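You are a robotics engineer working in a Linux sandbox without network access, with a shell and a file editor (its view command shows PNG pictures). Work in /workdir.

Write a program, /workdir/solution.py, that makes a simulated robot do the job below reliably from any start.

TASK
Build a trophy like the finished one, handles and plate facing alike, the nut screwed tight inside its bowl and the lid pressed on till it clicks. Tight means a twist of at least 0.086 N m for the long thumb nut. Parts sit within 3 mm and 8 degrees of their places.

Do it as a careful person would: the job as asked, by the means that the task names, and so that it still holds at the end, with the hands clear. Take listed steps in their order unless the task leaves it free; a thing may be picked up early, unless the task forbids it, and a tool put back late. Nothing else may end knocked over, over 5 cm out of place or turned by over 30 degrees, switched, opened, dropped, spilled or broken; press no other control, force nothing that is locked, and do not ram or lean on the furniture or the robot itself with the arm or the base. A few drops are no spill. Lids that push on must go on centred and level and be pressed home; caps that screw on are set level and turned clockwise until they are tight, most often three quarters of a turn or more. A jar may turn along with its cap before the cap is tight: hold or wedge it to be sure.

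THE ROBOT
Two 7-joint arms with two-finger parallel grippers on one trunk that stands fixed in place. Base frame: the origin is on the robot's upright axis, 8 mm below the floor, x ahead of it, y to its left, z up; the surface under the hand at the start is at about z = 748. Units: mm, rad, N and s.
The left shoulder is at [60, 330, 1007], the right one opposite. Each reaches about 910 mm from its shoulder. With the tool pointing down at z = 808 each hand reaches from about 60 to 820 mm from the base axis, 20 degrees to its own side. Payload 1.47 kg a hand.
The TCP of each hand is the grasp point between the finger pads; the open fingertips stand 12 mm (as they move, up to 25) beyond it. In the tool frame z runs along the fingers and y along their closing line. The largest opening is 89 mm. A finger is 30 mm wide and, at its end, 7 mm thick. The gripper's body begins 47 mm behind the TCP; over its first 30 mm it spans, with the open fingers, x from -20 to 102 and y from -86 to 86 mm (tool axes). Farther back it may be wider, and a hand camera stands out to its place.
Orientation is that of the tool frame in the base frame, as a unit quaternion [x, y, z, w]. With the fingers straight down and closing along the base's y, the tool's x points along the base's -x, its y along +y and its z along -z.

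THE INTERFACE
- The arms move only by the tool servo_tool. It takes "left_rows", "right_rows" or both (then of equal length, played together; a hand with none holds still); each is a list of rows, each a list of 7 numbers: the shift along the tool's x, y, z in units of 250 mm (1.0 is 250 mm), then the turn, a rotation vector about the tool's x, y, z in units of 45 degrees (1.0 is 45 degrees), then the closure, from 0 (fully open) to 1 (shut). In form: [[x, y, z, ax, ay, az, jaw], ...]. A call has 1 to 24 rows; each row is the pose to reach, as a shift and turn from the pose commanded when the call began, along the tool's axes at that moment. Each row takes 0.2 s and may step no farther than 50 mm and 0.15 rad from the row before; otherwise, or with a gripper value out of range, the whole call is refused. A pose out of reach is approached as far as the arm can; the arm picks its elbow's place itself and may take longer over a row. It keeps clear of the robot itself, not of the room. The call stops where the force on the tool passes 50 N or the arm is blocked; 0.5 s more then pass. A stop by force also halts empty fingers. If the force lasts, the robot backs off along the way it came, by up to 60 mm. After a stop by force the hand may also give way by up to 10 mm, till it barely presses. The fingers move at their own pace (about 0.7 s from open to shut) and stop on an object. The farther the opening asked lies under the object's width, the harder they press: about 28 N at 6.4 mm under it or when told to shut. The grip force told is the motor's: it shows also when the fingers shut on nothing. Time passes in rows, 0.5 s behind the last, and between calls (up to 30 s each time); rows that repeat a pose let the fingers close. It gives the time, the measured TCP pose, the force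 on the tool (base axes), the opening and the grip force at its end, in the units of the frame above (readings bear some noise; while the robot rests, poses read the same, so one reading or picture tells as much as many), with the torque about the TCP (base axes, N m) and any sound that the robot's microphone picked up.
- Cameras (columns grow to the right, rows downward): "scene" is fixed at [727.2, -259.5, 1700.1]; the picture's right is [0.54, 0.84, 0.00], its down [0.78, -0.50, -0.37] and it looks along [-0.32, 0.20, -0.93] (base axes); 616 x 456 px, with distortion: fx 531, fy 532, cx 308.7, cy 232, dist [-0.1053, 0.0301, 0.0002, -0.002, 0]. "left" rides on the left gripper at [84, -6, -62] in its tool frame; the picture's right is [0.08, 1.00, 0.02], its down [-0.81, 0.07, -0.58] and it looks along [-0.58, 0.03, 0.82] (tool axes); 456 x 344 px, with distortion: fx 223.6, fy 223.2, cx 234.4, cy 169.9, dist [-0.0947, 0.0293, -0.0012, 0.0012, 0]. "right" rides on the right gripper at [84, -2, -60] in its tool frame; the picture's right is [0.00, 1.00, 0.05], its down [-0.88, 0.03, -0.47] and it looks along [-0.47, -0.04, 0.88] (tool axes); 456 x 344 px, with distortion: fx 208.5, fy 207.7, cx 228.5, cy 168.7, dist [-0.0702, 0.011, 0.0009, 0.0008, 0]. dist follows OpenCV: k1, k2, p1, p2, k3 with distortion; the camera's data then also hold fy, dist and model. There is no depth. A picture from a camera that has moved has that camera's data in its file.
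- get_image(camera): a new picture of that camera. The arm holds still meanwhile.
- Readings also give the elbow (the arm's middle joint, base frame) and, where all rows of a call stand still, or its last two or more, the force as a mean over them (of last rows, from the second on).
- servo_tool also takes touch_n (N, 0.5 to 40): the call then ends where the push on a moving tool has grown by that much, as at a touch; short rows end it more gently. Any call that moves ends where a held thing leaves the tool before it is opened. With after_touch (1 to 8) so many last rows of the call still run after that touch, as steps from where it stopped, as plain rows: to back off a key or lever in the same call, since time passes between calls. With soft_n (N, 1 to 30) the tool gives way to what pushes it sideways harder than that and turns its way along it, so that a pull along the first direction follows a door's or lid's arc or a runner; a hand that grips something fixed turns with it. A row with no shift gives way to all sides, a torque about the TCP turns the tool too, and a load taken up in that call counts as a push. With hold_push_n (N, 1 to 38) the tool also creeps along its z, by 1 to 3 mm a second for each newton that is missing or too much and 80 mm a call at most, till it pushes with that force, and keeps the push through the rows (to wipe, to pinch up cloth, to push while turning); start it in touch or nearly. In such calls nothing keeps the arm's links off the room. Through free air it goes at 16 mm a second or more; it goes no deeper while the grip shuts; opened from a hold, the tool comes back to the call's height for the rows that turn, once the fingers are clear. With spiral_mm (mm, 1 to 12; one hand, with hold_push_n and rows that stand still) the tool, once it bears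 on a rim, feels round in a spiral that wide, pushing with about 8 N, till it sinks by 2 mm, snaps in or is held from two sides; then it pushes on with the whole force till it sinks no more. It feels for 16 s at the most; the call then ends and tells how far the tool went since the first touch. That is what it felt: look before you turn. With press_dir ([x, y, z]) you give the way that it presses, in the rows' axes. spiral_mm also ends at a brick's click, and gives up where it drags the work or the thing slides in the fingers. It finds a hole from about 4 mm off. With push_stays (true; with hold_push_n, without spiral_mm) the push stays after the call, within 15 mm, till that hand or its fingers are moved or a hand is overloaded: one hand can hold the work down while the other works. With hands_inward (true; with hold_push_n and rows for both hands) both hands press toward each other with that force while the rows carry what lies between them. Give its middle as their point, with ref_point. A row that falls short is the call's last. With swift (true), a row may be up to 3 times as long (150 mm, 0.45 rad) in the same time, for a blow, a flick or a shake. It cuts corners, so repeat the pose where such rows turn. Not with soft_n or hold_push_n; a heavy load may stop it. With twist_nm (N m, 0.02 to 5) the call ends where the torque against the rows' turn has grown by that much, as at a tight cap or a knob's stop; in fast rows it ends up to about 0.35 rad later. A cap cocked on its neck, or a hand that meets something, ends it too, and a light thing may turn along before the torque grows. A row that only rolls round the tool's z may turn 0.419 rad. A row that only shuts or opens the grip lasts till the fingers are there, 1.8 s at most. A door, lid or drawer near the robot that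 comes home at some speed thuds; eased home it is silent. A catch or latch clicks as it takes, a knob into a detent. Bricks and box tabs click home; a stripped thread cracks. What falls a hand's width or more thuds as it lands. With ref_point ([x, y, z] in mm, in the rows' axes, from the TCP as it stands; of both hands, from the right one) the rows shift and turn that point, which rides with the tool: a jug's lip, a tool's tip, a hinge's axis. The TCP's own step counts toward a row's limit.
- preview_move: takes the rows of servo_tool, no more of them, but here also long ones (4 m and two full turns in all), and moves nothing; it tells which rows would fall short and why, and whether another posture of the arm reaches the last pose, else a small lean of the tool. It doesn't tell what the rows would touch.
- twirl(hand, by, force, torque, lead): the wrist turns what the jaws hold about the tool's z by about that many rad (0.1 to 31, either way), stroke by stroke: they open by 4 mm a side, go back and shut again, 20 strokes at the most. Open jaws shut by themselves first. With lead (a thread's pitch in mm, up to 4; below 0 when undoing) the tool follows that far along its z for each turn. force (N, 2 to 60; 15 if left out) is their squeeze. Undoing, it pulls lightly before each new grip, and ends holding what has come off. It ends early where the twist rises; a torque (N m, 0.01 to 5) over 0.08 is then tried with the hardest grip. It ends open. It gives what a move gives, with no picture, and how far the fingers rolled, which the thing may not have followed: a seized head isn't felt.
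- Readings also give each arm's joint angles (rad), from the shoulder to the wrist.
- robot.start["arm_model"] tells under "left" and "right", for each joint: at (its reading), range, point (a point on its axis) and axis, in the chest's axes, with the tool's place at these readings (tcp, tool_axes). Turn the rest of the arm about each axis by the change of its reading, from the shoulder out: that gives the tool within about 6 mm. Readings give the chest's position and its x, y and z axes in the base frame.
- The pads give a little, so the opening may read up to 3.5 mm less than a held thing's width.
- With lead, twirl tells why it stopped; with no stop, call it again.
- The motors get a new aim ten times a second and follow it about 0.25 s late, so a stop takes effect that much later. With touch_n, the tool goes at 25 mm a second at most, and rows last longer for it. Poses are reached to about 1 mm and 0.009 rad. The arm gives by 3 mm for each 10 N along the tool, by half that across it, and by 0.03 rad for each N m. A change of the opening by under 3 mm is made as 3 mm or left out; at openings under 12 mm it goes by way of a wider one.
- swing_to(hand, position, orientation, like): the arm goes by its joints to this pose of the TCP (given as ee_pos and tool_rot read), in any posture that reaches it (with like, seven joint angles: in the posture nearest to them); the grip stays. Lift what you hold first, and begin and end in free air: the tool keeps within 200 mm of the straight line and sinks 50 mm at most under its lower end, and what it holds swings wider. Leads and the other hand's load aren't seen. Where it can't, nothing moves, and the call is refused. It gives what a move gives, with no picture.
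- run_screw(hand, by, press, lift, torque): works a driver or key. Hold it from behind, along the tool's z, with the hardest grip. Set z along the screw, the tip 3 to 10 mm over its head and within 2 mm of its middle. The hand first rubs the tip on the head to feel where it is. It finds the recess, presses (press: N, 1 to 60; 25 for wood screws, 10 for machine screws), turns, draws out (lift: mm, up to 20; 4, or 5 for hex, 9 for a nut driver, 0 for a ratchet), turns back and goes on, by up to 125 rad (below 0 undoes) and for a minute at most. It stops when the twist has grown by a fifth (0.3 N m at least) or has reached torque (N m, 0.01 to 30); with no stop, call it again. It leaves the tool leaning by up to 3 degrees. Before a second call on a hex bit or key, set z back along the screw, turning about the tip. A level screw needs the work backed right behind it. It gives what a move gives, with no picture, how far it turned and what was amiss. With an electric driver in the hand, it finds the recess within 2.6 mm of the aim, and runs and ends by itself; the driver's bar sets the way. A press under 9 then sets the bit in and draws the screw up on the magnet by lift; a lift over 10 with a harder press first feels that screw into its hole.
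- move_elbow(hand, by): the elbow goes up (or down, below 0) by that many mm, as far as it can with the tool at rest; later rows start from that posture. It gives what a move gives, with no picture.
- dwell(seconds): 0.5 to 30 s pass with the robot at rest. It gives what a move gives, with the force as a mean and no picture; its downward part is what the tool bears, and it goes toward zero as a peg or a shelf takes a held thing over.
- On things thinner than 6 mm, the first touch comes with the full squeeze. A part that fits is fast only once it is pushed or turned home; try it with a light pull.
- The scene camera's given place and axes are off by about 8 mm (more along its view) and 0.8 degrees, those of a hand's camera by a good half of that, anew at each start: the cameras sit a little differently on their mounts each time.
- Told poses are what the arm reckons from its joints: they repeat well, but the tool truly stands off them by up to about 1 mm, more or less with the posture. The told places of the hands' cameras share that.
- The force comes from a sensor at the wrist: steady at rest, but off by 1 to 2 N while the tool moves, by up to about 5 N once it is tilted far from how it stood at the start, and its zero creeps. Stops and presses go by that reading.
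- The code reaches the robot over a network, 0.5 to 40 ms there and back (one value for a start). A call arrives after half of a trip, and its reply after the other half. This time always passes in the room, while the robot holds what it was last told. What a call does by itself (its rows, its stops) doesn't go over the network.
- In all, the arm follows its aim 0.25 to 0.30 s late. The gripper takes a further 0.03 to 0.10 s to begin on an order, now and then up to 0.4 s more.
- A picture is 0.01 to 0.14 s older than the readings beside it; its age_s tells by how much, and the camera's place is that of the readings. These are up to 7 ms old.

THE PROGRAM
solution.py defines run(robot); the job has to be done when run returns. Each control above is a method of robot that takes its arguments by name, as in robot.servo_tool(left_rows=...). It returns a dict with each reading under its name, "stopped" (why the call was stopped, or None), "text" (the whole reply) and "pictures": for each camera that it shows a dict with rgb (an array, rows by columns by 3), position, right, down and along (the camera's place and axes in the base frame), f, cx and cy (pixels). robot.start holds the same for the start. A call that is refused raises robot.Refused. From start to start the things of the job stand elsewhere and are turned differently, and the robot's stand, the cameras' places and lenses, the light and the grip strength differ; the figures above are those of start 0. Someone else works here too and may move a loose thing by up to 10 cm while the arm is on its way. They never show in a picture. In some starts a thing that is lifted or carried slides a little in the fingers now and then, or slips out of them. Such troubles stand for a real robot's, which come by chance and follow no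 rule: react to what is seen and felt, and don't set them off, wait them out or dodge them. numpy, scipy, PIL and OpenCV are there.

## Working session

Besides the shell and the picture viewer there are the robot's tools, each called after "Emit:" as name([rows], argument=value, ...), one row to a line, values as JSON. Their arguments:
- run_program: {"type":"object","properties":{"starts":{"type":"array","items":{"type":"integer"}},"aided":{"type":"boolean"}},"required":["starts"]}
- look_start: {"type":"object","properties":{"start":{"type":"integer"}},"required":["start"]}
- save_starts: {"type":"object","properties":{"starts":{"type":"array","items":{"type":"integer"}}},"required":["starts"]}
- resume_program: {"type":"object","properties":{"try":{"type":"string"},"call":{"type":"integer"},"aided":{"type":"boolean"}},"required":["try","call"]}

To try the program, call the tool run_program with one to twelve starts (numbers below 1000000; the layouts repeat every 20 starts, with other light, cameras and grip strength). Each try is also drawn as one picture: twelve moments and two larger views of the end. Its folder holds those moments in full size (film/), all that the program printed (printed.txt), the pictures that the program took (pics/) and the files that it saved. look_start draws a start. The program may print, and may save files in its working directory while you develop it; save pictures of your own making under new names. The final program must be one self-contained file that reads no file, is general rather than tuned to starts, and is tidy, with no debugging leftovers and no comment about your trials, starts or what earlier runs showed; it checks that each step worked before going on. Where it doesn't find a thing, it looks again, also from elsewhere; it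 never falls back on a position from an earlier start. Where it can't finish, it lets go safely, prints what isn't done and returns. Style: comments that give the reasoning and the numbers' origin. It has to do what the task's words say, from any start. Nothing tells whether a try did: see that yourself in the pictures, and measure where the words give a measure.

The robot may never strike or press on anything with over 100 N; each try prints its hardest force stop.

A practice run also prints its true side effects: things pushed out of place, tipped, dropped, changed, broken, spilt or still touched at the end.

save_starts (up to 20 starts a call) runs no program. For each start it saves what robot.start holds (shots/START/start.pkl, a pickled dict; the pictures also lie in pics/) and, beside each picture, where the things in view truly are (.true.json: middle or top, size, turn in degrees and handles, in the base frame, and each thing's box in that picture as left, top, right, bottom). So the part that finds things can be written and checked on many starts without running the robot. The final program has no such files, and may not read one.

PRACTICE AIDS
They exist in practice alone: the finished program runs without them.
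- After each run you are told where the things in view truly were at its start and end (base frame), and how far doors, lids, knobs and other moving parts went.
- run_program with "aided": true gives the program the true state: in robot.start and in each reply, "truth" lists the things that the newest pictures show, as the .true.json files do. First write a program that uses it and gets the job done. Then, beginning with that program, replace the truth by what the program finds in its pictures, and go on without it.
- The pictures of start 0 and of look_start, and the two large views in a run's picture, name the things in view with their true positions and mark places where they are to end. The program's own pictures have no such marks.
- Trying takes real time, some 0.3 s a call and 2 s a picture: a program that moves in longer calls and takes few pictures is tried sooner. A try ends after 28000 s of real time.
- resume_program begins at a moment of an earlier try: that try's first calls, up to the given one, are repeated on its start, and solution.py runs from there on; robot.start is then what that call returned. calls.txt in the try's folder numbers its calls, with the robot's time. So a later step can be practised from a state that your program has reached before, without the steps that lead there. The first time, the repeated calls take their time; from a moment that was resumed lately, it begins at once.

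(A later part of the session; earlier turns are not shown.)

```bash
cd /workdir && cat dev/p6_task.py | head -260
```

```text
# ----------------------------------------------------------------------- the job

# Where the left hand takes its pictures (x, y, yaw and tilt in degrees); the right mirrors it.
SURVEY = [(440, 470, 0, 30), (440, 250, 0, 30), (440, 30, 0, 30),
          (560, 120, -90, 10), (520, 200, -165, 10), (560, 330, 90, 10)]
# Later surveys add these, so as to see what was hidden or in glare.
ELSEWHERE = [(0, 0, 0, 0), (30, 50, 25, -10), (-20, -30, -10, -10)]
NUT_TRAVEL = 6.0           # from resting on the thread to tight: six turns of 1 mm
TIGHT = 0.12               # N m: the task's 0.086, and 0.03 for the wrist sensor's error
ABOVE = 35.0               # from this far over the rod, the camera sees its tip past the part
TRIES = 10                 # for each part


def entry_height(name):
    """The height above the table at which a part's foot meets what guides it."""
    return {"plate": BASE_TOP + POST_HEIGHT, "lid": 162.0}.get(name, ROD_TOP)


def skew(part, seat):
    """By how much a part is turned out of its place."""
    turned = turn_of(inv(seat) @ part.pose)[2]
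    return wrapped(turned, PERIOD[part.name]) if part.name in PERIOD else 0.0


class Builder:
    """Does the job step by step; done counts the PLACES that are filled."""

    def __init__(self, robot):
        self.arms = [Arm(robot, "left"), Arm(robot, "right")]
        self.bench, self.held, self.done = None, None, 0
        self.arrived = False                   # the next part may be on the trophy already
        self.last_held = pose()                # a part's pose when a hand last had it
        self.elsewhere = itertools.cycle(ELSEWHERE)
        self.sides = itertools.cycle(rad((0, 50, -50)))

    @property
    def clicked(self):
        return any(arm.heard_click for arm in self.arms)

    def count_done(self, done):
        """What is on the trophy counts as part of the base from then on."""
        self.done, self.arrived = done, False
        self.bench.base.shape = Shape(SHAPES["base"].pieces + [
            moved(place, piece) for name, place in PLACES[:done] for piece in SHAPES[name].pieces
        ], spacing=3.5)
        for arm in self.arms:
            arm.heard_click = False

    # ---- looking

    def go(self, arm, at, opening=OPEN):
        """Takes an empty hand to a pose, with the other one out of its way."""
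        for other in self.arms:
            if other is not arm:
                other.park()
        arm.travel(at, opening)

    def widest(self, at, least):
        """How far the jaws may open here, to give the camera a free view."""
        points = self.bench.obstacles()
        return max([least] + [width for width in (50, OPEN) if room(at, points, width, least) > 10])

    def survey(self):
        """Finds the base and all parts that are still needed, in twelve pictures."""
        fingers, views, stops = [], [], np.add(SURVEY, next(self.elsewhere))
        for arm in self.arms:
            pictures = []
            for x, y, yaw, tilt in stops:
                self.go(arm, tool_pose((x, arm.side * y, CRUISE), arm.side * rad(yaw), rad(tilt)))
                pictures.append(arm.picture())
            views += [View(picture, arm, OPEN) for picture in pictures]
            # In the mean of all pictures only the fingers stay sharp.
            mean = np.uint8(np.mean([picture["rgb"] for picture in pictures], 0))
            fingers.append(View(dict(pictures[0], rgb=mean), arm, OPEN))
        if self.bench is None:
            self.bench = Bench(fingers, views)
        else:
            names = [name for name, _ in PLACES[self.done:]]
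            self.bench.find_trays(views, np.zeros(1))
            self.bench.take_stock(views, names, fell_at=self.last_held[:3, 3])
        self.bench.map_surface(views)
        trace("SURVEY", self.bench.table, *self.bench.trays, self.bench.base)

    def look_at(self, point, bearing, distance=170):
        """A picture of a point from about 60 degrees above it, and from about this side."""
        points = self.bench.obstacles()
        arms = sorted(self.arms, key=lambda arm: norm(arm.aim[:3, 3] - point))
        for slack, farther, arm, (yaw, tilt) in itertools.product(
                rad((0, 20, -20, 40, -40)), (0, 40, 90), arms, rad([(0, 0), (180, 60)])):
            at = tool_pose(0, bearing + slack + yaw, tilt)
            at[:3, 3] = point - moved(at @ arm.mount, (distance + farther) * Z)
            if at[2, 3] > self.bench.table + 70 and room(at, points) > 15 and arm.reaches(at):
                self.go(arm, at)
                return arm.view()
        raise Setback("no camera can get near")

    def lose(self, part, why):
        self.bench.forget(part.name)
        raise Setback(f"the {part.name} {why}")

    def confirm(self, part, views, earlier=()):
        """Corrects a part's pose by closer pictures, or counts it as lost if it isn't there."""
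        others, give = self.bench.others(part), SEATED if earlier else RESTING
        probe = fit(Thing(part.name, part.pose), views, give, (8, 6, 4, 3, 2), others)
        trace("confirm", probe, probe.share)
        if probe.share < 0.33:                 # 0.45 to 0.9 if it is there, about 0.2 if not
            self.lose(part, "isn't where it was")
        part.pose = fit(part if earlier else probe, [*views, *earlier], others=others).pose

    def inspect(self, part):
        """Looks at both sides of the plate or of a lying nut to tell which is which."""
        axis, sides = {"plate": Y, "nut": Z}[part.name], (-1, 1)
        views = [self.look_at(part.middle, heading(part.pose[:3, :3] @ axis * s)) for s in sides]
        self.confirm(part, views)
        if part.name == "plate":
            marks = [lettering(view, part, side) for view, side in zip(views, sides)]
        else:
            marks = [bore(view, part, height) for view, height in zip(views, (0, 40))]
        if marks[1] > marks[0]:
            part.pose = part.pose @ part.half_turn(np.roll(axis, 1))
        # A plate topples about its length, so its lines still run the way that they did.
        if part.name == "plate" and not part.upright and part.pose[:3, 0] @ self.last_held[:3, 0] < 0:
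            part.pose = part.pose @ part.half_turn(Y)
        trace("inspect", np.array(marks) * 100, part)
        return views

    def hold_of(self, part, move, view):
        """How the part really sits in the fingers. One picture hardly tells a slide from a
        shift aside, so it takes the least of both that explains the picture."""
        gripped, ratings = view.tool @ inv(move.hold), {}
        trace("expected", Thing(part.name, gripped))
        closing, axis = view.tool[:3, 1], gripped[:3, 2]
        for slide in np.arange(-0.7 * SLIDE, 1.5 * SLIDE):
            slid = raised(gripped, -slide)
            probe = fit(Thing(part.name, slid), [view], HELD, (4, 3, 2, 2), [self.bench.base],
                        np.c_[np.cross(closing, axis), closing, axis])
            shift = norm((probe.pose - slid)[:2, 3])
            ratings[probe] = probe.support - 0.07 * shift - 0.05 * (slide != 0)
        part.pose = max(ratings, key=ratings.get).pose
        trace("in hand", max(ratings, key=ratings.get), (part.pose - gripped)[:3, 3])
        return inv(part.pose) @ view.tool

    def find_base(self, view, part):
        """Refines the base's pose, or takes a new one if it has clearly been pushed."""
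        base = self.bench.base
        pushed = fit(copy.copy(base), [view], RESTING, (8, 6, 6, 4, 3, 2, 2), [part])
        probe = fit(copy.copy(base), [view], KNOWN, (6, 4, 3, 2, 2), [part])
        level = view.tool[2, 2] > -0.4         # such a hand sees only the bowl, against the room
        if pushed.support > probe.support + 0.08 and not level:
            probe = pushed
        trace("base", probe, "PUSHED" * (probe is pushed))
        if probe.support < (0.15 if level else 0.35):
            self.lose(base, "isn't where it was")
        base.pose = probe.pose

    def on_trophy(self, name, place, view=None):
        """The part as a picture shows it in its place, turned whichever way, or None."""
        base = self.bench.base
        part = Thing(name, base.pose @ place)
        view = view or self.look_at(part.middle, heading(-base.pose[:3, 1]) + next(self.sides), 200)
        self.find_base(view, part)
        if name == "plate":                    # its slot leaves it no turn
            fit(part, [view], SEATED, others=[base])
        else:
            part = fit_turned(name, part.pose, [view], SEATED, [base])
        trace("placed", part)
        off = norm((part.pose - base.pose @ place)[:3, 3])
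        return part if part.support > SEEN and off < 3 else None

    # ---- handling

    def grasp(self, part, move, lift, views=()):
        """Comes down on a part and shuts the jaws on it, looking twice on the way."""
        arm = move.arm
        above = raised(part.pose @ move.hold, lift)
        self.go(arm, above, self.widest(above, move.opening))
        self.confirm(part, [arm.view()], views)
        take, arm.opening, self.last_held = part.pose @ move.hold, move.opening, part.pose
        arm.follow([arm.aim, raised(take, lift)])
        if arm.lower(take[2, 3], 4) and arm.aim[2, 3] > take[2, 3] + 1.5:
            tips = box((-10, 10), np.multiply((-1, 1), arm.width / 2 + 4), (fingertip(arm.width),))
            self.bench.felt.append(moved(arm.aim, tips))
            raise Setback(f"the hand met something on its way to the {part.name}")
        self.confirm(part, [arm.view()], views)
        self.shut_on(part, arm, move.width)

    def shut_on(self, part, arm, width):
        opening = arm.opening
        arm.set_jaws(0)
        trace("gripped", arm.width, arm.read("finger_force"))
        if abs(arm.width - width) > min(4.5, width / 2):       # the pads give by up to 3.5
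            arm.set_jaws(opening)
            self.lose(part, "wasn't between the jaws")

    def pick(self, part, move, lift, views):
        self.grasp(part, move, lift, views)
        self.held = part, move, part.pose, lift
        move.arm.follow([raised(move.arm.aim, 15)], 5)         # slowly off a peg
        move.arm.follow([raised(move.arm.aim, lift - 15)], 15)

    def let_go(self, move, rise):
        move.arm.set_jaws(max(move.width + 8, 14))
        self.held, self.last_held = None, move.arm.aim @ inv(move.hold)
        move.arm.follow([raised(move.arm.aim, rise)], 15)

    def set_down(self, part, move, rest, rise):
        move.arm.follow(carrying_way(self.bench, part, move, raised(rest @ move.hold, rise)), 30)
        move.arm.lower((rest @ move.hold)[2, 3] - 3, 3)
        part.pose = rest
        self.let_go(move, rise)

    def thread(self, part, move, place):
        """Carries the held part over its place, feels it onto the rod or into the slot,
        and lowers it until it bears."""
        arm, base = move.arm, self.bench.base
        entry = entry_height(part.name) - place[2, 3]
        planned = base.pose @ place @ move.twin @ move.hold
        arm.follow(carrying_way(self.bench, part, move, raised(planned, entry + ABOVE)), 30)
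        self.arrived = True
        for _ in range(3):
            view = arm.view()
            hold = self.hold_of(part, move, view)
            self.find_base(view, part)
            seat = base.pose @ place @ move.twin @ hold
            lowest = min(seat[2, 3], planned[2, 3])
            arm.follow([raised(seat, entry + SLIDE)], 10)
            if not arm.lower(lowest + max(entry - 5, 2.5), 1.5) or self.feel_in(arm, seat):
                bears = arm.lower(lowest - 5, 3)
                trace("seated", (arm.tool - seat)[:3, 3], bears)
                if arm.width < 1:
                    raise Setback(f"the {part.name} slipped out")
                if not bears and self.done > 1:
                    self.count_done(self.done - 1)
                    raise Setback(f"nothing bears the {part.name}")
                # The plate can also go down outside its posts, 6 mm across from the slot.
                _, across, high = (arm.aim - seat)[:3, 3] @ base.pose[:3, :3]
                if high < SLIDE and abs(across) < 3.5:
                    return
            arm.follow([raised(arm.aim, planned[2, 3] + entry + ABOVE - arm.aim[2, 3])], 5)
        raise Setback(f"the {part.name} doesn't go down to its place")

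    @staticmethod
    def feel_in(arm, seat):
        """After an early touch, finds the way in by a spiral; returns whether the part is in.
        One that has slid in the fingers may be in already, and then can't go sideways."""
        touch, eased = arm.aim[2, 3], raised(arm.aim, 1.5)
        trace("CAUGHT", touch - seat[2, 3])
        if touch < seat[2, 3] + SLIDE:
            arm.follow([eased])
            inside = arm.follow([eased @ pose(5 * Y)], 0.5, touch_n=3)
            trace("sideways", inside, (arm.tool - eased)[:3, 3], arm.read("ft_force"))
            arm.follow([eased])
            if inside:
                return True
        arm.push_down(5, [arm.aim] * 3, spiral_mm=4)
        trace("spiral", (arm.tool - seat)[:3, 3])
        return arm.aim[2, 3] < touch - 2

    def mount(self, part, move, place):
        """Puts the held part on the trophy. Returns it as it is then seen there, or None."""
```

```bash
cd /workdir && sed -n 261,490p dev/p6_task.py
```

```text
        arm = move.arm
        self.thread(part, move, place)
        from_above = arm.aim[2, 2] < -0.8
        if part.name == "lid" and from_above:
            self.press_lid(arm)
        clear = self.bench.table + entry_height(part.name) + ABOVE + move.hold[2, 3]
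        self.let_go(move, clear - arm.aim[2, 3])
        if part.name == "plate" or not from_above:       # this camera would see it badly
            return self.on_trophy(part.name, place)
        arm.set_jaws(self.widest(arm.aim, arm.opening))
        return self.on_trophy(part.name, place, arm.view())

    def press_lid(self, arm):
        """Presses no harder than it takes; such catches need up to about 35 N."""
        for force in (12, 20, 28, 38):
            arm.push_down(force, [arm.aim] * 8)
            if self.clicked:
                trace("SNAP", force)
                return
        arm.follow([arm.aim])
        arm.heard_click = arm.follow([raised(arm.aim, 10)], 1, touch_n=4)   # it holds anyway
        if not self.clicked:
            raise Setback("the lid didn't click")

    def straighten(self, part, seat):
        """Turns a part on the rod until it faces the right way."""
        goal = part.pose @ turn(-skew(part, seat) * Z)
        for move in moves(self.bench, self.arms, part, part.pose, HOVER, goal, HOVER)[:1]:
            self.grasp(part, move, HOVER)
            straight = part.pose @ turn(-skew(part, seat) * Z) @ inv(part.pose) @ move.arm.aim
            move.arm.follow([straight], 2)
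            self.let_go(move, HOVER)

    def tighten(self, nut, place):
        """Screws the nut down from above, and feels whether it has reached the bowl's floor."""
        base, grip = self.bench.base, grips(nut, nut.pose)[0]
        options = stances(self.bench, self.arms, nut, nut.pose, grip, 25, (16,))
        if not options:
            raise Setback("no hand reaches the nut from above")
        arm = max(options, key=lambda arm: options[arm].merit)
        hold = options[arm].twin @ grip.hold
        self.go(arm, arm.within_reach(raised(nut.pose @ hold, 45)))
        self.find_base(arm.view(), nut)
        home = base.pose @ place @ hold
        gap = self.gap_under_nut(arm, home)
        arm.set_jaws(grip.width + 18)
        arm.lower(home[2, 3] + gap, 4)
        self.shut_on(nut, arm, grip.width)
        arm.push_down(4, [arm.aim] * 5)        # so that the thread catches
        stiff = arm.twirl(max(gap, 0) + 1.5, TIGHT)
        trace("twirled", arm.reading["stopped"], (arm.tool - home)[:3, 3])
        home[:3, :3] = tool_pose(0, heading(arm.aim[:3, 0]))[:3, :3]      # the wrist has rolled
        gap = self.gap_under_nut(arm, home)
        if stiff and gap > NUT_TRAVEL / 2:
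            arm.set_jaws(grip.width + 18)
            arm.lower(home[2, 3] + gap, 4)
            arm.twirl(min(gap - NUT_TRAVEL, 0) - 0.5, 2 * TIGHT)
            arm.set_jaws(grip.width + 18)
            raise Setback("the nut jammed on its thread")
        if not stiff:
            raise Setback("the nut isn't tight yet")

    @staticmethod
    def gap_under_nut(arm, home):
        """Touches the nut's top with shut fingers; home is the grip on a nut that is down."""
        top = raised(home, SHAPES["nut"].corners[:, 2].max() - GRIPS["nut"][1])
        above = raised(top, NUT_TRAVEL + 8)
        arm.follow([above], 10)
        arm.set_jaws(0)
        arm.lower(top[2, 3] - 5, 1.5)
        gap = arm.aim[2, 3] - top[2, 3] + fingertip(GRIPS["nut"][0]) - fingertip(0)
        trace("gap", gap)
        arm.follow([above], 10)
        return gap

    def slide_clear(self, part):
        """Drags a flat part out of a tray's corner with a fingertip's corner in its hole.
        Returns whether there was room to gain."""
        plan = sliding_plan(self.bench, self.arms, part)
        if not plan:
            return False
        arm, hook, shift = plan
        above = raised(part.pose @ hook, HOVER)
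        self.go(arm, above, self.widest(above, 0))
        self.confirm(part, [arm.view()])
        at, arm.opening = part.pose @ hook, 0
        arm.follow([arm.aim, raised(at, 40)])
        arm.lower(at[2, 3] - 6, 2.5)
        trace("hook", (arm.tool - at)[:3, 3])
        if abs(arm.aim[2, 3] - at[2, 3] + 2) < 3.5:            # the corner sinks in by 2 mm
            arm.push_down(5, between(arm.aim, pose(shift) @ arm.aim, 2))
        arm.follow([raised(arm.aim, HOVER)], 20)
        arm.set_jaws(self.widest(arm.aim, 0))
        steps = np.arange(-30.0, 31, 1.5)
        spots = part.pose[:3, 3] + shift / 2 + box(steps, steps, (0,))
        found = search(part.name, [arm.view()], spots, resting_poses(part.name),
                       self.bench.others(part))
        if not found or found[0].support < SEEN:
            self.lose(part, "was lost from sight")
        trace("SLID", shift, found[0].middle - part.middle, found[0], *self.bench.trays)
        part.pose = found[0].pose
        return True

    def relay(self, part, goal, rise, views):
        """Puts a part down on a bare spot from where one hand can finish with it."""
        plan = relay_plan(self.bench, self.arms, part, goal, rise)
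        if not plan:
            self.lose(part, "can't be gripped where it is")
        move, rest = plan
        trace("RELAY", rest[:3, 3], move.arm.hand)
        self.pick(part, move, HOVER, views)
        self.set_down(part, move, rest @ move.twin, HOVER)
        if not part.upright and part.name != "nut":      # it may have settled some other way
            self.bench.forget(part.name)

    def bring_base_near(self):
        """Where no hand would get over the finished top with 10 mm to spare, takes the base
        by its rod and moves it 35 mm nearer, barely off the table."""
        base = self.bench.base
        top = moved(base.pose, ROD + 220 * Z)
        arm = min(self.arms, key=lambda arm: norm(arm.points[0] - top))
        inward = unit((arm.points[0] - top) * (X + Y))
        if arm.posture(tool_pose(top - 10 * inward, heading(-inward))) is not None:
            return
        shifts = revolved([(35, 0)], 24)
        shift, gaps = roomiest_shift(self.bench, base, shifts[shifts @ inward > 22])
        rest = pose(shift) @ base.pose
        found = moves(self.bench, [arm], base, base.pose, 30, rest, 30)
        trace("NEARER", shift, gaps, len(found))
        if found and gaps[-1] > 2:
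            self.grasp(base, found[0], 30)
            down = pose(shift) @ arm.aim       # its 9 N draw the arm down by 3 of the 7 mm
            for at in (raised(arm.aim, 7), raised(down, 7), down):
                arm.servo(between(arm.aim, at, 2))
            base.pose = rest
            self.let_go(found[0], 30)
            self.confirm(base, [arm.view()])

    def fetch(self, parts, place, lift):
        """Mounts whichever of these like parts is easiest to take, and returns it as it is
        then seen. Where one move can't do that, it only gets a part to a better spot."""
        bench, name, views = self.bench, parts[0].name, []
        if name == "plate" or (name == "nut" and not parts[0].upright):
            views = self.inspect(parts[0])
        goal, rise = bench.base.pose @ place, entry_height(name) - place[2, 3] + ABOVE
        plans = [(move, part) for part in parts
                 for move in moves(bench, self.arms, part, part.pose, lift, goal, rise)[:1]]
        if not plans:
            if name not in ("collar", "plinth") or not self.slide_clear(parts[0]):
                self.relay(parts[0], goal, rise, views)
            return None
        move, part = max(plans, key=lambda plan: plan[0].merit)
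        trace("MOVE", part, move.arm.hand, move.merit, np.degrees(np.arcsin(move.hold[2, 0])), move.opening)
        self.pick(part, move, lift, views)
        bench.parts = [other for other in bench.parts if other is not part]
        return self.mount(part, move, place)

    def advance(self):
        """Takes one step toward getting the next part onto the trophy."""
        name, place = PLACES[self.done]
        loose = raised(place, NUT_TRAVEL if name == "nut" else 0)
        if not self.arrived and not (self.bench and self.bench.named(name)):
            self.survey()
        if self.arrived or not self.bench.named(name):
            self.arrived = False
            part = self.on_trophy(name, loose) or self.on_trophy(name, place)
        else:
            if name not in ("nut", "lid"):     # till then the rod's tip stands free
                self.bring_base_near()
            part = self.fetch(self.bench.named(name), loose, HOVER)
        if part is None:
            return
        self.arrived, seat = True, self.bench.base.pose @ place
        if name == "lid" and not self.clicked:
            self.fetch([part], place, ABOVE)
        elif name in ("plinth", "bowl") and abs(skew(part, seat)) > rad(4):
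            self.straighten(part, seat)
        else:
            if name == "nut":
                self.tighten(part, place)
                trace("tight", self.on_trophy(*PLACES[-3]))
            self.count_done(self.done + 1)

    def free_hands(self):
        """After a setback: puts back what is still held, and lifts the hands clear."""
        if self.held:
            part, move, rest, lift = self.held
            arm = move.arm
            self.bench.forget(part.name)
            try:
                if arm.width > 1:
                    back = move._replace(postures=(arm.read("joint angles"), move.postures[0]))
                    self.set_down(part, back, rest, lift)
            except Setback:                    # the way back is barred: straight down, then
                if self.held and arm.width > 1:
                    arm.lower(self.bench.table, 4)
                    self.let_go(move, HOVER)
            self.held, self.last_held = None, arm.aim @ inv(move.hold)
        for arm in self.arms:
            if arm.opening == 0 and arm.width > 1:       # still shut on something that rests
                arm.set_jaws(min(arm.width + 12, OPEN))
            if arm.aim[2, 3] < CRUISE - 15:
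                arm.follow(arm.climb(arm.aim, CRUISE))


def run(robot):
    builder, tries = Builder(robot), collections.Counter()
    while builder.done < len(PLACES) and tries[builder.done] < TRIES:
        tries[builder.done] += 1
        try:
            builder.advance()
        except Setback as setback:
            print(f"Setback with the {PLACES[builder.done][0]}: {setback}")
            trace("SETBACK", setback)
            with contextlib.suppress(Setback):
                builder.free_hands()
    for arm in builder.arms:
        with contextlib.suppress(Setback):
            arm.park()
    if builder.done < len(PLACES):
        print("Not done, still to be fitted:", ", ".join(name for name, _ in PLACES[builder.done:]))
    else:
        print("The trophy is built: the nut is tight and the lid has clicked.")
```

```bash
cd /workdir && cat dev/p5_plan.py
```

```text
# ---------------------------------------------------------------- choosing a grip

# Each part's width between the pads, and how far above its foot the fingertips stay. The
# column is held high so that the palm ends above the rod, the stem by its middle bead,
# the nut by what stands out of the bowl, and the lid by its star.
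GRIPS = {"plate": (3, 19), "plinth": (54, 3), "collar": (41.5, 0.8), "column": (31.5, 31),
         "stem": (21, 11), "bowl": (58, 20), "nut": (16, 27), "lid": (7, 35), "base": (6, 129)}
# For parts that lie: the width, and the points of the axis that the pads may close on. The
# plate is then held by its ends, the stem by its top, and the lid by two points of its star.
SIDE_GRIPS = {"nut": (16, (28, 11, -6)), "column": (31.5, (28, 14)), "stem": (24, (23,)),
              "plate": (61, (26, 14)), "lid": (33, (49,))}
SLIDE = 10.0               # how far a part may slide down in the fingers unseen
HOVER = 70.0               # a part is looked at from this far above its grip, and lifted so far

# hold: the tool's pose in the part's frame; width: the part's between the pads; twin: a turn
# that leaves the part as it is; opening: the jaws' before they shut.
Grip = collections.namedtuple("Grip", "hold width")
Stance = collections.namedtuple("Stance", "merit twin opening posture")
Move = collections.namedtuple("Move", "merit arm hold width opening twin postures")


def grips(part, at):
    """The ways to hold a part that rests at a pose."""
    up = at[2, :3]
    if up[2] > 0.9 and part.name == "plate":             # by its faces, or by its ends
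        return [*top_grips(*GRIPS["plate"], (0, 180)), *top_grips(61, 20, (90, 270))]
    if up[2] > 0.9 and part.name == "base":
        return list(top_grips(*GRIPS["base"], (0, 180), pose(ROD)))
    if up[2] > 0.9:
        return list(top_grips(*GRIPS[part.name]))
    if up[2] < -0.9 and part.name == "stem":             # its wide foot is uppermost
        return list(top_grips(33, 12, frame=part.half_turn(Y)))
    if up[2] > -0.9 and part.name in SIDE_GRIPS:
        return [grip for grip in side_grips(part, up, *SIDE_GRIPS[part.name]) if holds(part, grip)]
    return []


def top_grips(width, height, yaws=(0,), frame=pose()):
    """Tilted by 35 degrees, the hand lets the rod pass between its body and its camera.
    On a low part the fingers' lower corners then do the holding, just off the floor."""
    corner = min(height, 2)
    for yaw, tilt in itertools.product(rad(yaws), rad((0, 18, 35, -15))):
        slope = abs(np.sin(tilt))
        inset = min(15, max(height - corner, 1.1) / (slope + 1e-6))
        yield Grip(frame @ tool_pose(max(height, corner + inset * slope) * Z, yaw, tilt)
                   @ pose((np.sign(tilt) * (15 - inset), 0, -fingertip(width))), width)


def side_grips(part, up, width, heights):
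    """Grips on a lying part that the hand can keep as it stands the part up. The pads reach
    6 mm beyond their point, toward the foot and downward, where the floor allows."""
    floor = (part.shape.corners @ up).min() + (0.6 if part.name == "plate" else 2)
    for height, side, tilt in itertools.product(heights, (1, -1), rad((90, 75, 60, 40))):
        hand = tool_pose(height * Z, heading(-side * up), side * tilt)
        slope, _, steepness = up @ hand[:3, :3] * (-side, 0, -1)
        drop = height * up[2] - floor
        inset = min(24, drop / max(2 * slope, 1e-6))
        depth = min(6, (drop - max(inset * slope, (inset - 30) * slope)) / max(steepness, 0.1))
        yield Grip(hand @ pose((side * (inset - 15), 0, depth - fingertip(width))), width)
    if part.name in ("nut", "column", "plate"):
        # Hemmed in, it can still be lifted out by foot and top; a rod's stand above a tray's rim.
        across = unit(np.cross(Z, up))
        along, thin = np.cross(up, across), part.name == "plate"
        length = np.ptp(part.shape.corners @ along)
        level = floor + (0 if thin else 9.5) + fingertip(length) - part.shape.middle @ up
        for side, aside in itertools.product((1, -1), np.multiply((0, 1, -1), 24 if thin else 9)):
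            position = part.shape.middle + level * up + aside * across
            yield Grip(pose(position, np.c_[-side * across, side * along, -up]), length)


def holds(part, grip):
    """Whether what comes between the pads is as wide as the grip expects."""
    x, y, z = moved(inv(grip.hold), part.shape.skin).T
    y = y[(abs(x) < 15) & (z < fingertip(grip.width))]
    return len(y) > 0 and abs(np.ptp(y) - grip.width) < 1.5


def twins(name, at):
    """The turns about its own z that leave a standing part as it is."""
    if abs(at[2, 2]) < 0.9 or name == "plate":
        return [pose()]
    return [turn(angle * Z) for angle in np.arange(0, 6.28, PERIOD.get(name, rad(7.5)))]


def stances(bench, arms, part, at, grip, rise, plays):
    """For each arm that can, its roomiest way to hold a part at a pose and rise from there,
    with the jaws wider than the part by one of the plays."""
    if moved(at @ grip.hold, np.vstack(HAND))[:, 2].min() < bench.table + 12:    # over pencils
        return {}
    points, clutter = (cloud[norm((cloud - at[:3, 3])[:, :2], axis=1) < reach]
                       for cloud, reach in ((bench.obstacles(part), 400), (bench.clutter, 80)))
    floor = moved(at, part.shape.corners)[:, 2].min()
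    points[points[:, 2] < floor + 1.5] -= 6 * Z          # the tips may come near to the floor
    options, best = [], {}
    for twin, play in itertools.product(twins(part.name, at), plays):
        tool, opening = at @ twin @ grip.hold, max(grip.width + play, 14)   # jaws shun under 12
        gap = min(room(tool, points, opening, grip.width), play / 2 if len(plays) > 1 else 8)
        if gap > 1:                                      # clutter may be a mere shadow
            gap += np.clip(room(tool, clutter, opening, grip.width), -2, 2)
            options.append((gap, twin, opening, tool))
    options.sort(key=lambda option: -option[0])
    for arm in arms:
        for merit, twin, opening, tool in options:
            if arm in best and best[arm].merit > merit - 0.3:
                break
            above = arm.posture(raised(tool, rise))
            if above is not None and arm.reaches(tool):
                # The wrist's roll and the elbow should stay well inside their ranges.
                merit -= max(abs(above[6]) - 2, 0) + 4 * max(abs(above[3] - 1.6) - 0.6, 0)
                if arm not in best or merit > best[arm].merit:
                    best[arm] = Stance(merit, twin, opening, above)
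    return best


def moves(bench, arms, part, start, lift, goal, rise):
    """The ways for one hand to lift a part and lower it to a goal, the best first."""
    found = []
    for grip in grips(part, start):
        takes = stances(bench, arms, part, start, grip, lift, (16, 7))
        puts = stances(bench, list(takes), part, goal, grip, rise, (8,)) if takes else {}
        for arm, put in puts.items():
            take, tilt = takes[arm], np.arcsin((start @ grip.hold)[2, 0])
            found.append(Move(take.merit + put.merit - max(3 * tilt, -8 * tilt), arm,
                              take.twin @ grip.hold, grip.width, take.opening,
                              put.twin @ inv(take.twin), (take.posture, put.posture)))
    return sorted(found, key=lambda move: -move.merit)


def relay_plan(bench, arms, part, goal, rise):
    """A move to a pose on a bare spot, if possible one from where another move gets to the
    goal; or None. A part is better stood up there, except for the slender nut. One that is
    upside down gets only as far as lying."""
    spots, roominess = bench.bare[:, :3], bench.bare[:, 3] - part.shape.radius
    reach = np.max([norm((spots - arm.points[0])[:, :2], axis=1) for arm in arms], 0)
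    merit = np.minimum(roominess, 20) - np.maximum(reach - 600, 0) / 5
    leans = [turn(rad(FALLEN[part.name][0])) if part.pose[2, 2] < -0.9 else pose()]
    if not part.upright:
        leans.insert(part.name != "nut", part.pose)
    makeshift = None
    for _ in range(4):
        spot = spots[merit.argmax()]
        merit[norm(spots - spot, axis=1) < 60] = -np.inf
        for lean in leans:
            plans = []
            for yaw in np.arange(0, 2 * np.pi / len(twins(part.name, lean)), rad(45)):
                rest = pose(spot) @ turn(yaw * Z) @ grounded(part.shape, lean)
                for first in moves(bench, arms, part, part.pose, HOVER, rest, HOVER)[:1]:
                    makeshift = makeshift or (first, rest)
                    plans += [(first.merit + second.merit, first, rest)
                              for second in moves(bench, arms, part, rest, HOVER, goal, rise)[:1]]
            if plans:
                return max(plans, key=lambda plan: plan[0])[1:]
    return makeshift


def roomiest_shift(bench, thing, shifts):
    """The shift along the floor that leaves a thing most room, and the gaps on the way."""
    points, clutter = (cloud[norm(cloud - thing.pose[:3, 3], axis=1) < 160]
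                       for cloud in (bench.obstacles(thing), bench.clutter - 10 * Z))
    gaps = np.array([[thing.distance(points - share * shift).min(initial=30)
                      for share in np.linspace(0, 1, 6)] for shift in shifts])
    run_over = np.array([(thing.distance(clutter - shift) < 0).sum() for shift in shifts])
    best = (gaps[:, -1] + 3 * gaps.min(1) - run_over / 20).argmax()
    return shifts[best], gaps[best]


def sliding_plan(bench, arms, part):
    """For a hemmed-in part: an arm, the tool's pose in the part's frame that puts a corner
    of the shut fingers into its hole, and a shift that gains room; or None."""
    shift, gaps = roomiest_shift(bench, part, revolved([(15, 0), (25, 0)], 16))
    if gaps[0] > 12 or gaps[-1] < gaps[0] + 4:
        return None
    points = bench.obstacles(part)
    for slack, side, arm in itertools.product(rad((0, 45, -45, 90, -90, 135, -135)), (1, -1), arms):
        # Leaning both ways points one corner of the fingertips straight down.
        at = (tool_pose(2 * part.middle - part.pose[:3, 3], heading(-shift) + slack, rad(35))
              @ turn(side * rad(28) * X) @ pose((15, -7 * side, -fingertip(0))))
        ends = at, pose(shift) @ at, raised(at, HOVER)
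        if all(room(end, points, 0, 0) > 2 for end in ends) and arm.reaches(*ends):
            return arm, inv(part.pose) @ at, shift
    return None


def carrying_way(bench, part, move, end):
    """The lowest way to a pose on which the hand and the part pass over everything."""
    arm, points = move.arm, bench.obstacles(part)
    # Going as the joints would keeps each of them inside its range.
    arc = [arm.forward(angles)[0] for angles in np.linspace(*move.postures, 16)[1:-1]]
    lowest = max(arm.aim[2, 3], end[2, 3])
    for height in lowest + np.arange(0, 250, 25):
        level = [raised(at, height - at[2, 3]) for at in [arm.aim] + arc]
        if all(room(at, points, move.opening, move.opening) > 12
               and Thing(part.name, at @ inv(move.hold)).distance(points).min() > 10 + SLIDE
               for at in level):
            return (arm.climb(arm.aim, height)[1:] + [arm.within_reach(at) for at in level[1:]]
                    + arm.climb(end, height)[::-1])
    raise Setback("there is no free way")
```

```bash
cd /workdir && cat dev/p1_geom.py
```

```text
"""Builds the trophy: plate, plinth, collar, column, collar, stem, bowl, nut, lid.

Everything is found by fitting the outlines of known shapes to the edges in the hand
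cameras' pictures, because polished metal has no steady colour. Each part is looked at
again before it is gripped, in the hand, and in its place. Units: mm, rad, N.
"""
import collections
import contextlib
import copy
import functools
import itertools

import cv2
import numpy as np
from scipy.ndimage import gaussian_filter1d
from scipy.spatial import ConvexHull
from scipy.spatial.transform import Rotation

# ------------------------------------------------------------------------- poses

inv, norm, rad = np.linalg.inv, np.linalg.norm, np.radians
X, Y, Z = np.eye(3)


def pose(position=(0, 0, 0), axes=np.eye(3)):
    """A pose is a 4 x 4 matrix."""
    matrix = np.eye(4)
    matrix[:3, :3], matrix[:3, 3] = axes, position
    return matrix


def turn(vector):
    return pose(axes=cv2.Rodrigues(np.asarray(vector, float))[0])


def turn_of(matrix):
    return Rotation.from_matrix(matrix[:3, :3]).as_rotvec()


def moved(matrix, points):
    return np.asarray(points) @ matrix[:3, :3].T + matrix[:3, 3]


def unit(vectors):
    return vectors / np.maximum(norm(vectors, axis=-1, keepdims=True), 1e-9)


def heading(vector):
    return np.arctan2(vector[1], vector[0])


def wrapped(angle, period=2 * np.pi):
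    return (angle + period / 2) % period - period / 2


# ------------------------------------------------------------------------ shapes

class Shape:
    """A rigid body made of convex pieces, with rings (the rims of holes) drawn on it."""

    def __init__(self, pieces, rings=(), spacing=2.5, shortest_edge=0.0):
        self.pieces = [np.asarray(piece, float) for piece in pieces]
        self.rings, self.spacing, self.shortest_edge = list(rings), spacing, shortest_edge
        self.corners = np.vstack(self.pieces)
        self.middle = (self.corners.min(0) + self.corners.max(0)) / 2
        self.radius = norm(self.corners - self.middle, axis=1).max()
        self.hulls = [ConvexHull(piece) for piece in self.pieces]
        planes = [np.unique(hull.equations.round(4), axis=0) for hull in self.hulls]
        self.planes = np.vstack(planes).astype(np.float32)
        self.first_plane = np.cumsum([0] + [len(p) for p in planes[:-1]])

    def edges(self):
        """Points on all edges: place, stretch of edge, and the two faces' normals."""
        lines = []
        for hull in self.hulls:
            normals = hull.equations[:, :3]
            for face, k in np.ndindex(hull.neighbors.shape):
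                other = hull.neighbors[face, k]
                if face < other and normals[face] @ normals[other] < 0.9999:
                    ends = hull.points[np.delete(hull.simplices[face], k)]
                    lines.append((*ends, normals[face], normals[other]))
        for radius, height, facing in self.rings:
            ring = revolved([(radius, height)], 16 if radius < 10 else 32)
            lines += [(a, b, facing * Z, unit(facing * Z - 0.9 * unit((a + b) * (X + Y))))
                      for a, b in zip(ring, np.roll(ring, 1, 0))]
        samples = []
        for a, b, left, right in lines:
            if norm(b - a) > self.shortest_edge:
                count = max(1, round(norm(b - a) / self.spacing))
                samples += [(a + (b - a) * (k + 0.5) / count, (b - a) / count, left, right)
                            for k in range(count)]
        points, _, left, right = samples = np.array(samples).transpose(1, 0, 2)
        # Where two pieces meet flush, the body goes on beyond one face: no edge shows.
        beyond = [self.distance(points + a * left + b * right) < 0
                  for a, b in ((0.3, -0.1), (-0.1, 0.3), (0.3, 0.3))]
        return samples[:, ~(beyond[0] | beyond[1]) | beyond[2]].copy()

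    def skin(self):
        """Points about 3 mm apart along the corners and diagonals of all faces."""
        points = np.vstack([np.linspace(a, b, 2 + int(norm(b - a) / 3))
                            for hull in self.hulls for face in hull.points[hull.simplices]
                            for a, b in itertools.combinations(face, 2)])
        return points[np.unique(points // 2, axis=0, return_index=True)[1]]

    def outline(self, eye):
        """The creases and silhouettes that the eye sees, as points and stretches."""
        points, stretch, left, right = self.edges
        sight = eye - points
        front_left, front_right = (left * sight).sum(1) > 0, (right * sight).sum(1) > 0
        crease = (left * right).sum(1) < 0.77                  # bent by over 40 degrees
        drawn = np.flatnonzero((front_left != front_right) | (crease & front_left))
        drawn = drawn[~self.hides(points[drawn], eye)]
        # On a round surface the facets' edges zigzag; its true silhouette doesn't.
        along = unit(np.cross((left + right)[drawn], sight[drawn]))
        smooth = along * (along * stretch[drawn]).sum(1, keepdims=True)
        return points[drawn], np.where(crease[drawn, None], stretch[drawn], smooth)

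    def over_faces(self, points):
        return np.float32(points) @ self.planes[:, :3].T + self.planes[:, 3]

    def hides(self, points, eye, grown=-0.15):
        """Which points' lines of sight pass through the body."""
        start = self.over_faces(points) - np.float32(grown)
        fall = start - (self.over_faces(eye) - np.float32(grown))
        crossing = start / np.where(fall == 0, np.float32(-1e-6), fall)
        enters = np.maximum.reduceat(np.where(fall > 0, crossing, 0), self.first_plane, 1)
        leaves = np.minimum.reduceat(np.where(fall > 0, 1, crossing), self.first_plane, 1)
        return (enters < leaves).any(1)

    def distance(self, points):
        """How far points lie outside the body; an underestimate beyond its corners."""
        return np.maximum.reduceat(self.over_faces(points), self.first_plane, 1).min(1)


def box(xs, ys, zs):
    return np.array(list(itertools.product(xs, ys, zs)), float)


def revolved(profile, facets=32):
    """The corners of a profile of (radius, height) pairs turned about z."""
    angles = np.arange(facets) * 2 * np.pi / facets
    return np.array([(r * np.cos(a), r * np.sin(a), z) for r, z in profile for a in angles])


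def slab(outline, thickness):
    """The corners of an outline of (x, z) pairs given a thickness along y."""
    return np.array([(x, y, z) for x, z in outline for y in (-thickness / 2, thickness / 2)])


def mirrored(pieces, axis=X):
    return pieces + [piece * (1 - 2 * axis) for piece in pieces]


def star(outer, inner, height, thickness):
    def corner(k):
        radius = inner if k % 2 else outer
        return radius * np.sin(k * np.pi / 5), height + radius * np.cos(k * np.pi / 5)
    return [slab([corner(k - 1), corner(k), corner(k + 1), (0, height)], thickness)
            for k in range(0, 10, 2)]


# Sizes are measured in rectified close-ups. A part's origin is the middle of its foot.
TRAY_FLOOR = 4.0
BASE_TOP = 30.0
ROD = np.array([0.0, 14.0, 0.0])        # the rod's axis on the base
ROD_TOP = 148.7
SLOT = np.array([0.0, -43.0, BASE_TOP])  # where the plate stands, its lettering toward -y
POST_HEIGHT = 16.0
HOLE = 3.7

POST = [box(xs, SLOT[1] + np.array(ys), (BASE_TOP, BASE_TOP + POST_HEIGHT))
        for xs, ys in (((26, 36), (-4.8, 4.8)),)]
HANDLE = [slab(outline, 3.2) for outline in (
    [(26, 12), (25, 15), (42, 18), (41, 21)], [(42, 18), (41, 21), (44.6, 21), (44.6, 32), (41, 32)],
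    [(44.6, 32), (41, 32), (41, 35), (29, 33), (29, 30)])]
TRAY_CORNER = np.array([(x, y, z) for z in (1, 13.5) for x, y in (
    (100.2, 73), (103.2, 73), (101, 81), (93, 83.2), (93, 80.2))])
SHAPES = {
    "tray": Shape(mirrored([box((100.2, 103.2), (-73, 73), (1, 13.5))])
                  + mirrored([box((-93, 93), (80.2, 83.2), (1, 13.5))] + mirrored([TRAY_CORNER]), Y),
                  spacing=8, shortest_edge=50),
    "base": Shape([box((-45, 45), (-55, 55), (0, BASE_TOP)),
                   ROD + revolved([(2.6, BASE_TOP), (2.6, 132)], 12),
                   ROD + revolved([(3, 132), (3, ROD_TOP)], 12)] + mirrored(POST), spacing=3.5),
    "plate": Shape([box((-30.5, 30.5), (-1.5, 1.5), (0, 32))]),
    "plinth": Shape([box((-26.5, 26.5), (-26.5, 26.5), (0, 14))], [(HOLE, 14, 1), (HOLE, 0, -1)]),
    "collar": Shape([revolved([(20.4, 0), (21, 4), (20.1, 8)])], [(HOLE, 8, 1), (HOLE, 0, -1)]),
    "column": Shape([revolved([(15.6, 0), (15.6, 42)])], [(HOLE, 42, 1), (HOLE, 0, -1)]),
    "stem": Shape([revolved([(16.7, 0), (16.2, 2), (7, 9.5)]),
                   revolved([(6.5, 9), (10.3, 14.5), (7.5, 19)], 16),
                   revolved([(7.5, 18.5), (12.1, 24)])], [(HOLE, 24, 1), (HOLE, 0, -1)]),
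    "bowl": Shape([revolved([(11, 0), (17, 5), (23, 12), (27, 21), (29, 36)])]
                  + mirrored(HANDLE), [(26.5, 36, 1), (HOLE, 0, -1)]),
    "nut": Shape([revolved([(8, 0), (8, 40)], 20)], spacing=2),
    "lid": Shape([revolved([(25.5, 0), (25.5, 5)]),
                  revolved([(28.7, 5), (25.5, 12), (18.5, 20), (7, 28)])] + star(17.5, 8, 43.5, 7)),
}

# The finished trophy from the bottom up, with the height of each part's foot. The nut
# bears on the bowl's 11 mm floor, and the lid's 5 mm spigot goes down inside the bowl.
STACK = [("plinth", 30), ("collar", 44), ("column", 52), ("collar", 94), ("stem", 102),
         ("bowl", 126), ("nut", 137), ("lid", 156.5)]
PLACES = [("plate", pose(SLOT))] + [(name, pose(ROD + height * Z)) for name, height in STACK]
# The finished trophy is known by its round parts, and kept clear of however it is turned.
SHAPES["finished trophy"] = Shape([piece + height * Z for name, height in STACK[1:] if name != "nut"
                                   for piece in SHAPES[name].pieces if len(piece) > 16], spacing=4)
SHAPES["keep-out"] = Shape([revolved([(83, 0), (83, 30), (66, 62)]),
                            revolved([(46, 0), (46, 165), (18, 220)])])

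# A lying nut's flanks mirror the table. What shows is the band within 45 degrees of its top.
NUT_GLEAM = Shape([revolved([(5.8, 0.3), (5.8, 39.7)], 16) - 2.3 * X], spacing=2)

# The turn about its own z after which a thing has the same outline; the rest are round.
PERIOD = {"base": 2 * np.pi, "tray": np.pi, "plate": np.pi, "bowl": np.pi, "lid": np.pi,
          "plinth": np.pi / 2}
# How things lie when they don't stand upright, as turns in degrees; 61 is against a peg.
FALLEN = {"nut": [90 * Y], "column": [90 * Y], "stem": [104 * Y, 180 * Y],
          "plate": [90 * X, 61 * X], "lid": [115 * X]}


def grounded(shape, lean):
    """A shape's pose when it is turned like lean and rests with its middle over the origin."""
    leaning = pose(axes=lean[:3, :3]) @ pose(-shape.middle)
    return pose(-moved(leaning, shape.corners)[:, 2].min() * Z) @ leaning


def resting_poses(name, fallen=False):
    """The ways that a thing can rest at the origin, with their ends about 4 mm apart."""
    poses = []
    for lean in [0 * X] + (FALLEN.get(name, []) if fallen else []):
        rest = grounded(SHAPES[name], turn(rad(lean)))
        period = 2 * np.pi if 0 < norm(lean) < 180 else PERIOD.get(name, 0)
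        count = 1 + int(period * norm(moved(rest, SHAPES[name].corners)[:, :2], axis=1).max() / 4)
        poses += [turn(k * period / count * Z) @ rest for k in range(count)]
    return poses


OPEN = 89.0
PALM = box((-25, 25), (-45, 45), (-77, -47))


def fingertip(width):
    """How far the tips stand beyond the TCP: they swing on 55 mm links, 12 mm when open."""
    return np.sqrt(55 ** 2 - (width / 2 - 9) ** 2) - 30.0


def finger_pieces(width):
    """Both fingers from the tips back, and the links that they swing on."""
    y, z = width / 2, fingertip(width)
    return mirrored([
        box((-15, 15), (y, y + 7), (z - 24, z)),
        box((-15, 15), (y, y + 11), (z - 40, z - 24)),
        np.vstack([box((-14, 14), (y + 3, y + 18), (z - 38,)),
                   box((-14, 14), (y + 3, y + 38), (z - 58, z - 68))]),
        np.vstack([box((-18, 18), (y + 3, y + 38), (z - 60,)), box((-18, 18), (12, 46), (-91,))]),
    ], Y)


class OpenFingers:
    """The silhouette of the open fingers as the hand's own camera sees it."""

    @staticmethod
    def outline(_eye):
        corners = OPEN / 2 * Y + [(-15, 0.4, -24), (-15, 0.4, 11), (11, 0.4, 11), (14, 2.5, 11),
                                  (14, 8.2, 11), (14, 8.2, -4), (14, 9.2, -6), (14, 9.2, -28)]
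        ends = np.array(mirrored([np.vstack([
            np.linspace(a, b, round(norm(b - a)), endpoint=False)
            for a, b in zip(corners, corners[1:])])], Y))
        return np.vstack(ends[:, 1:] + ends[:, :-1]) / 2, np.vstack(np.diff(ends, axis=1))


class Thing:
    """A shape at a pose in the base frame. After a fit, share is how much of its outline
    lies on edges; support is the same, with no credit for lines that all run one way."""

    def __init__(self, name, at):
        self.name, self.shape, self.pose = name, SHAPES[name], at
        self.share = self.support = 0.0

    def half_turn(self, axis):
        """Half a turn about one of its own axes through its middle."""
        return pose(self.shape.middle) @ turn(np.pi * axis) @ pose(-self.shape.middle)

    @property
    def looks(self):
        return NUT_GLEAM if self.name == "nut" and self.pose[2, 0] < -0.9 else self.shape

    @property
    def upright(self):
        return self.pose[2, 2] > 0.9

    @property
    def middle(self):
        return moved(self.pose, self.shape.middle)

    @property
    def corners(self):
        return moved(self.pose, self.shape.corners)

    def distance(self, points):
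        return self.shape.distance(moved(inv(self.pose), points))
```

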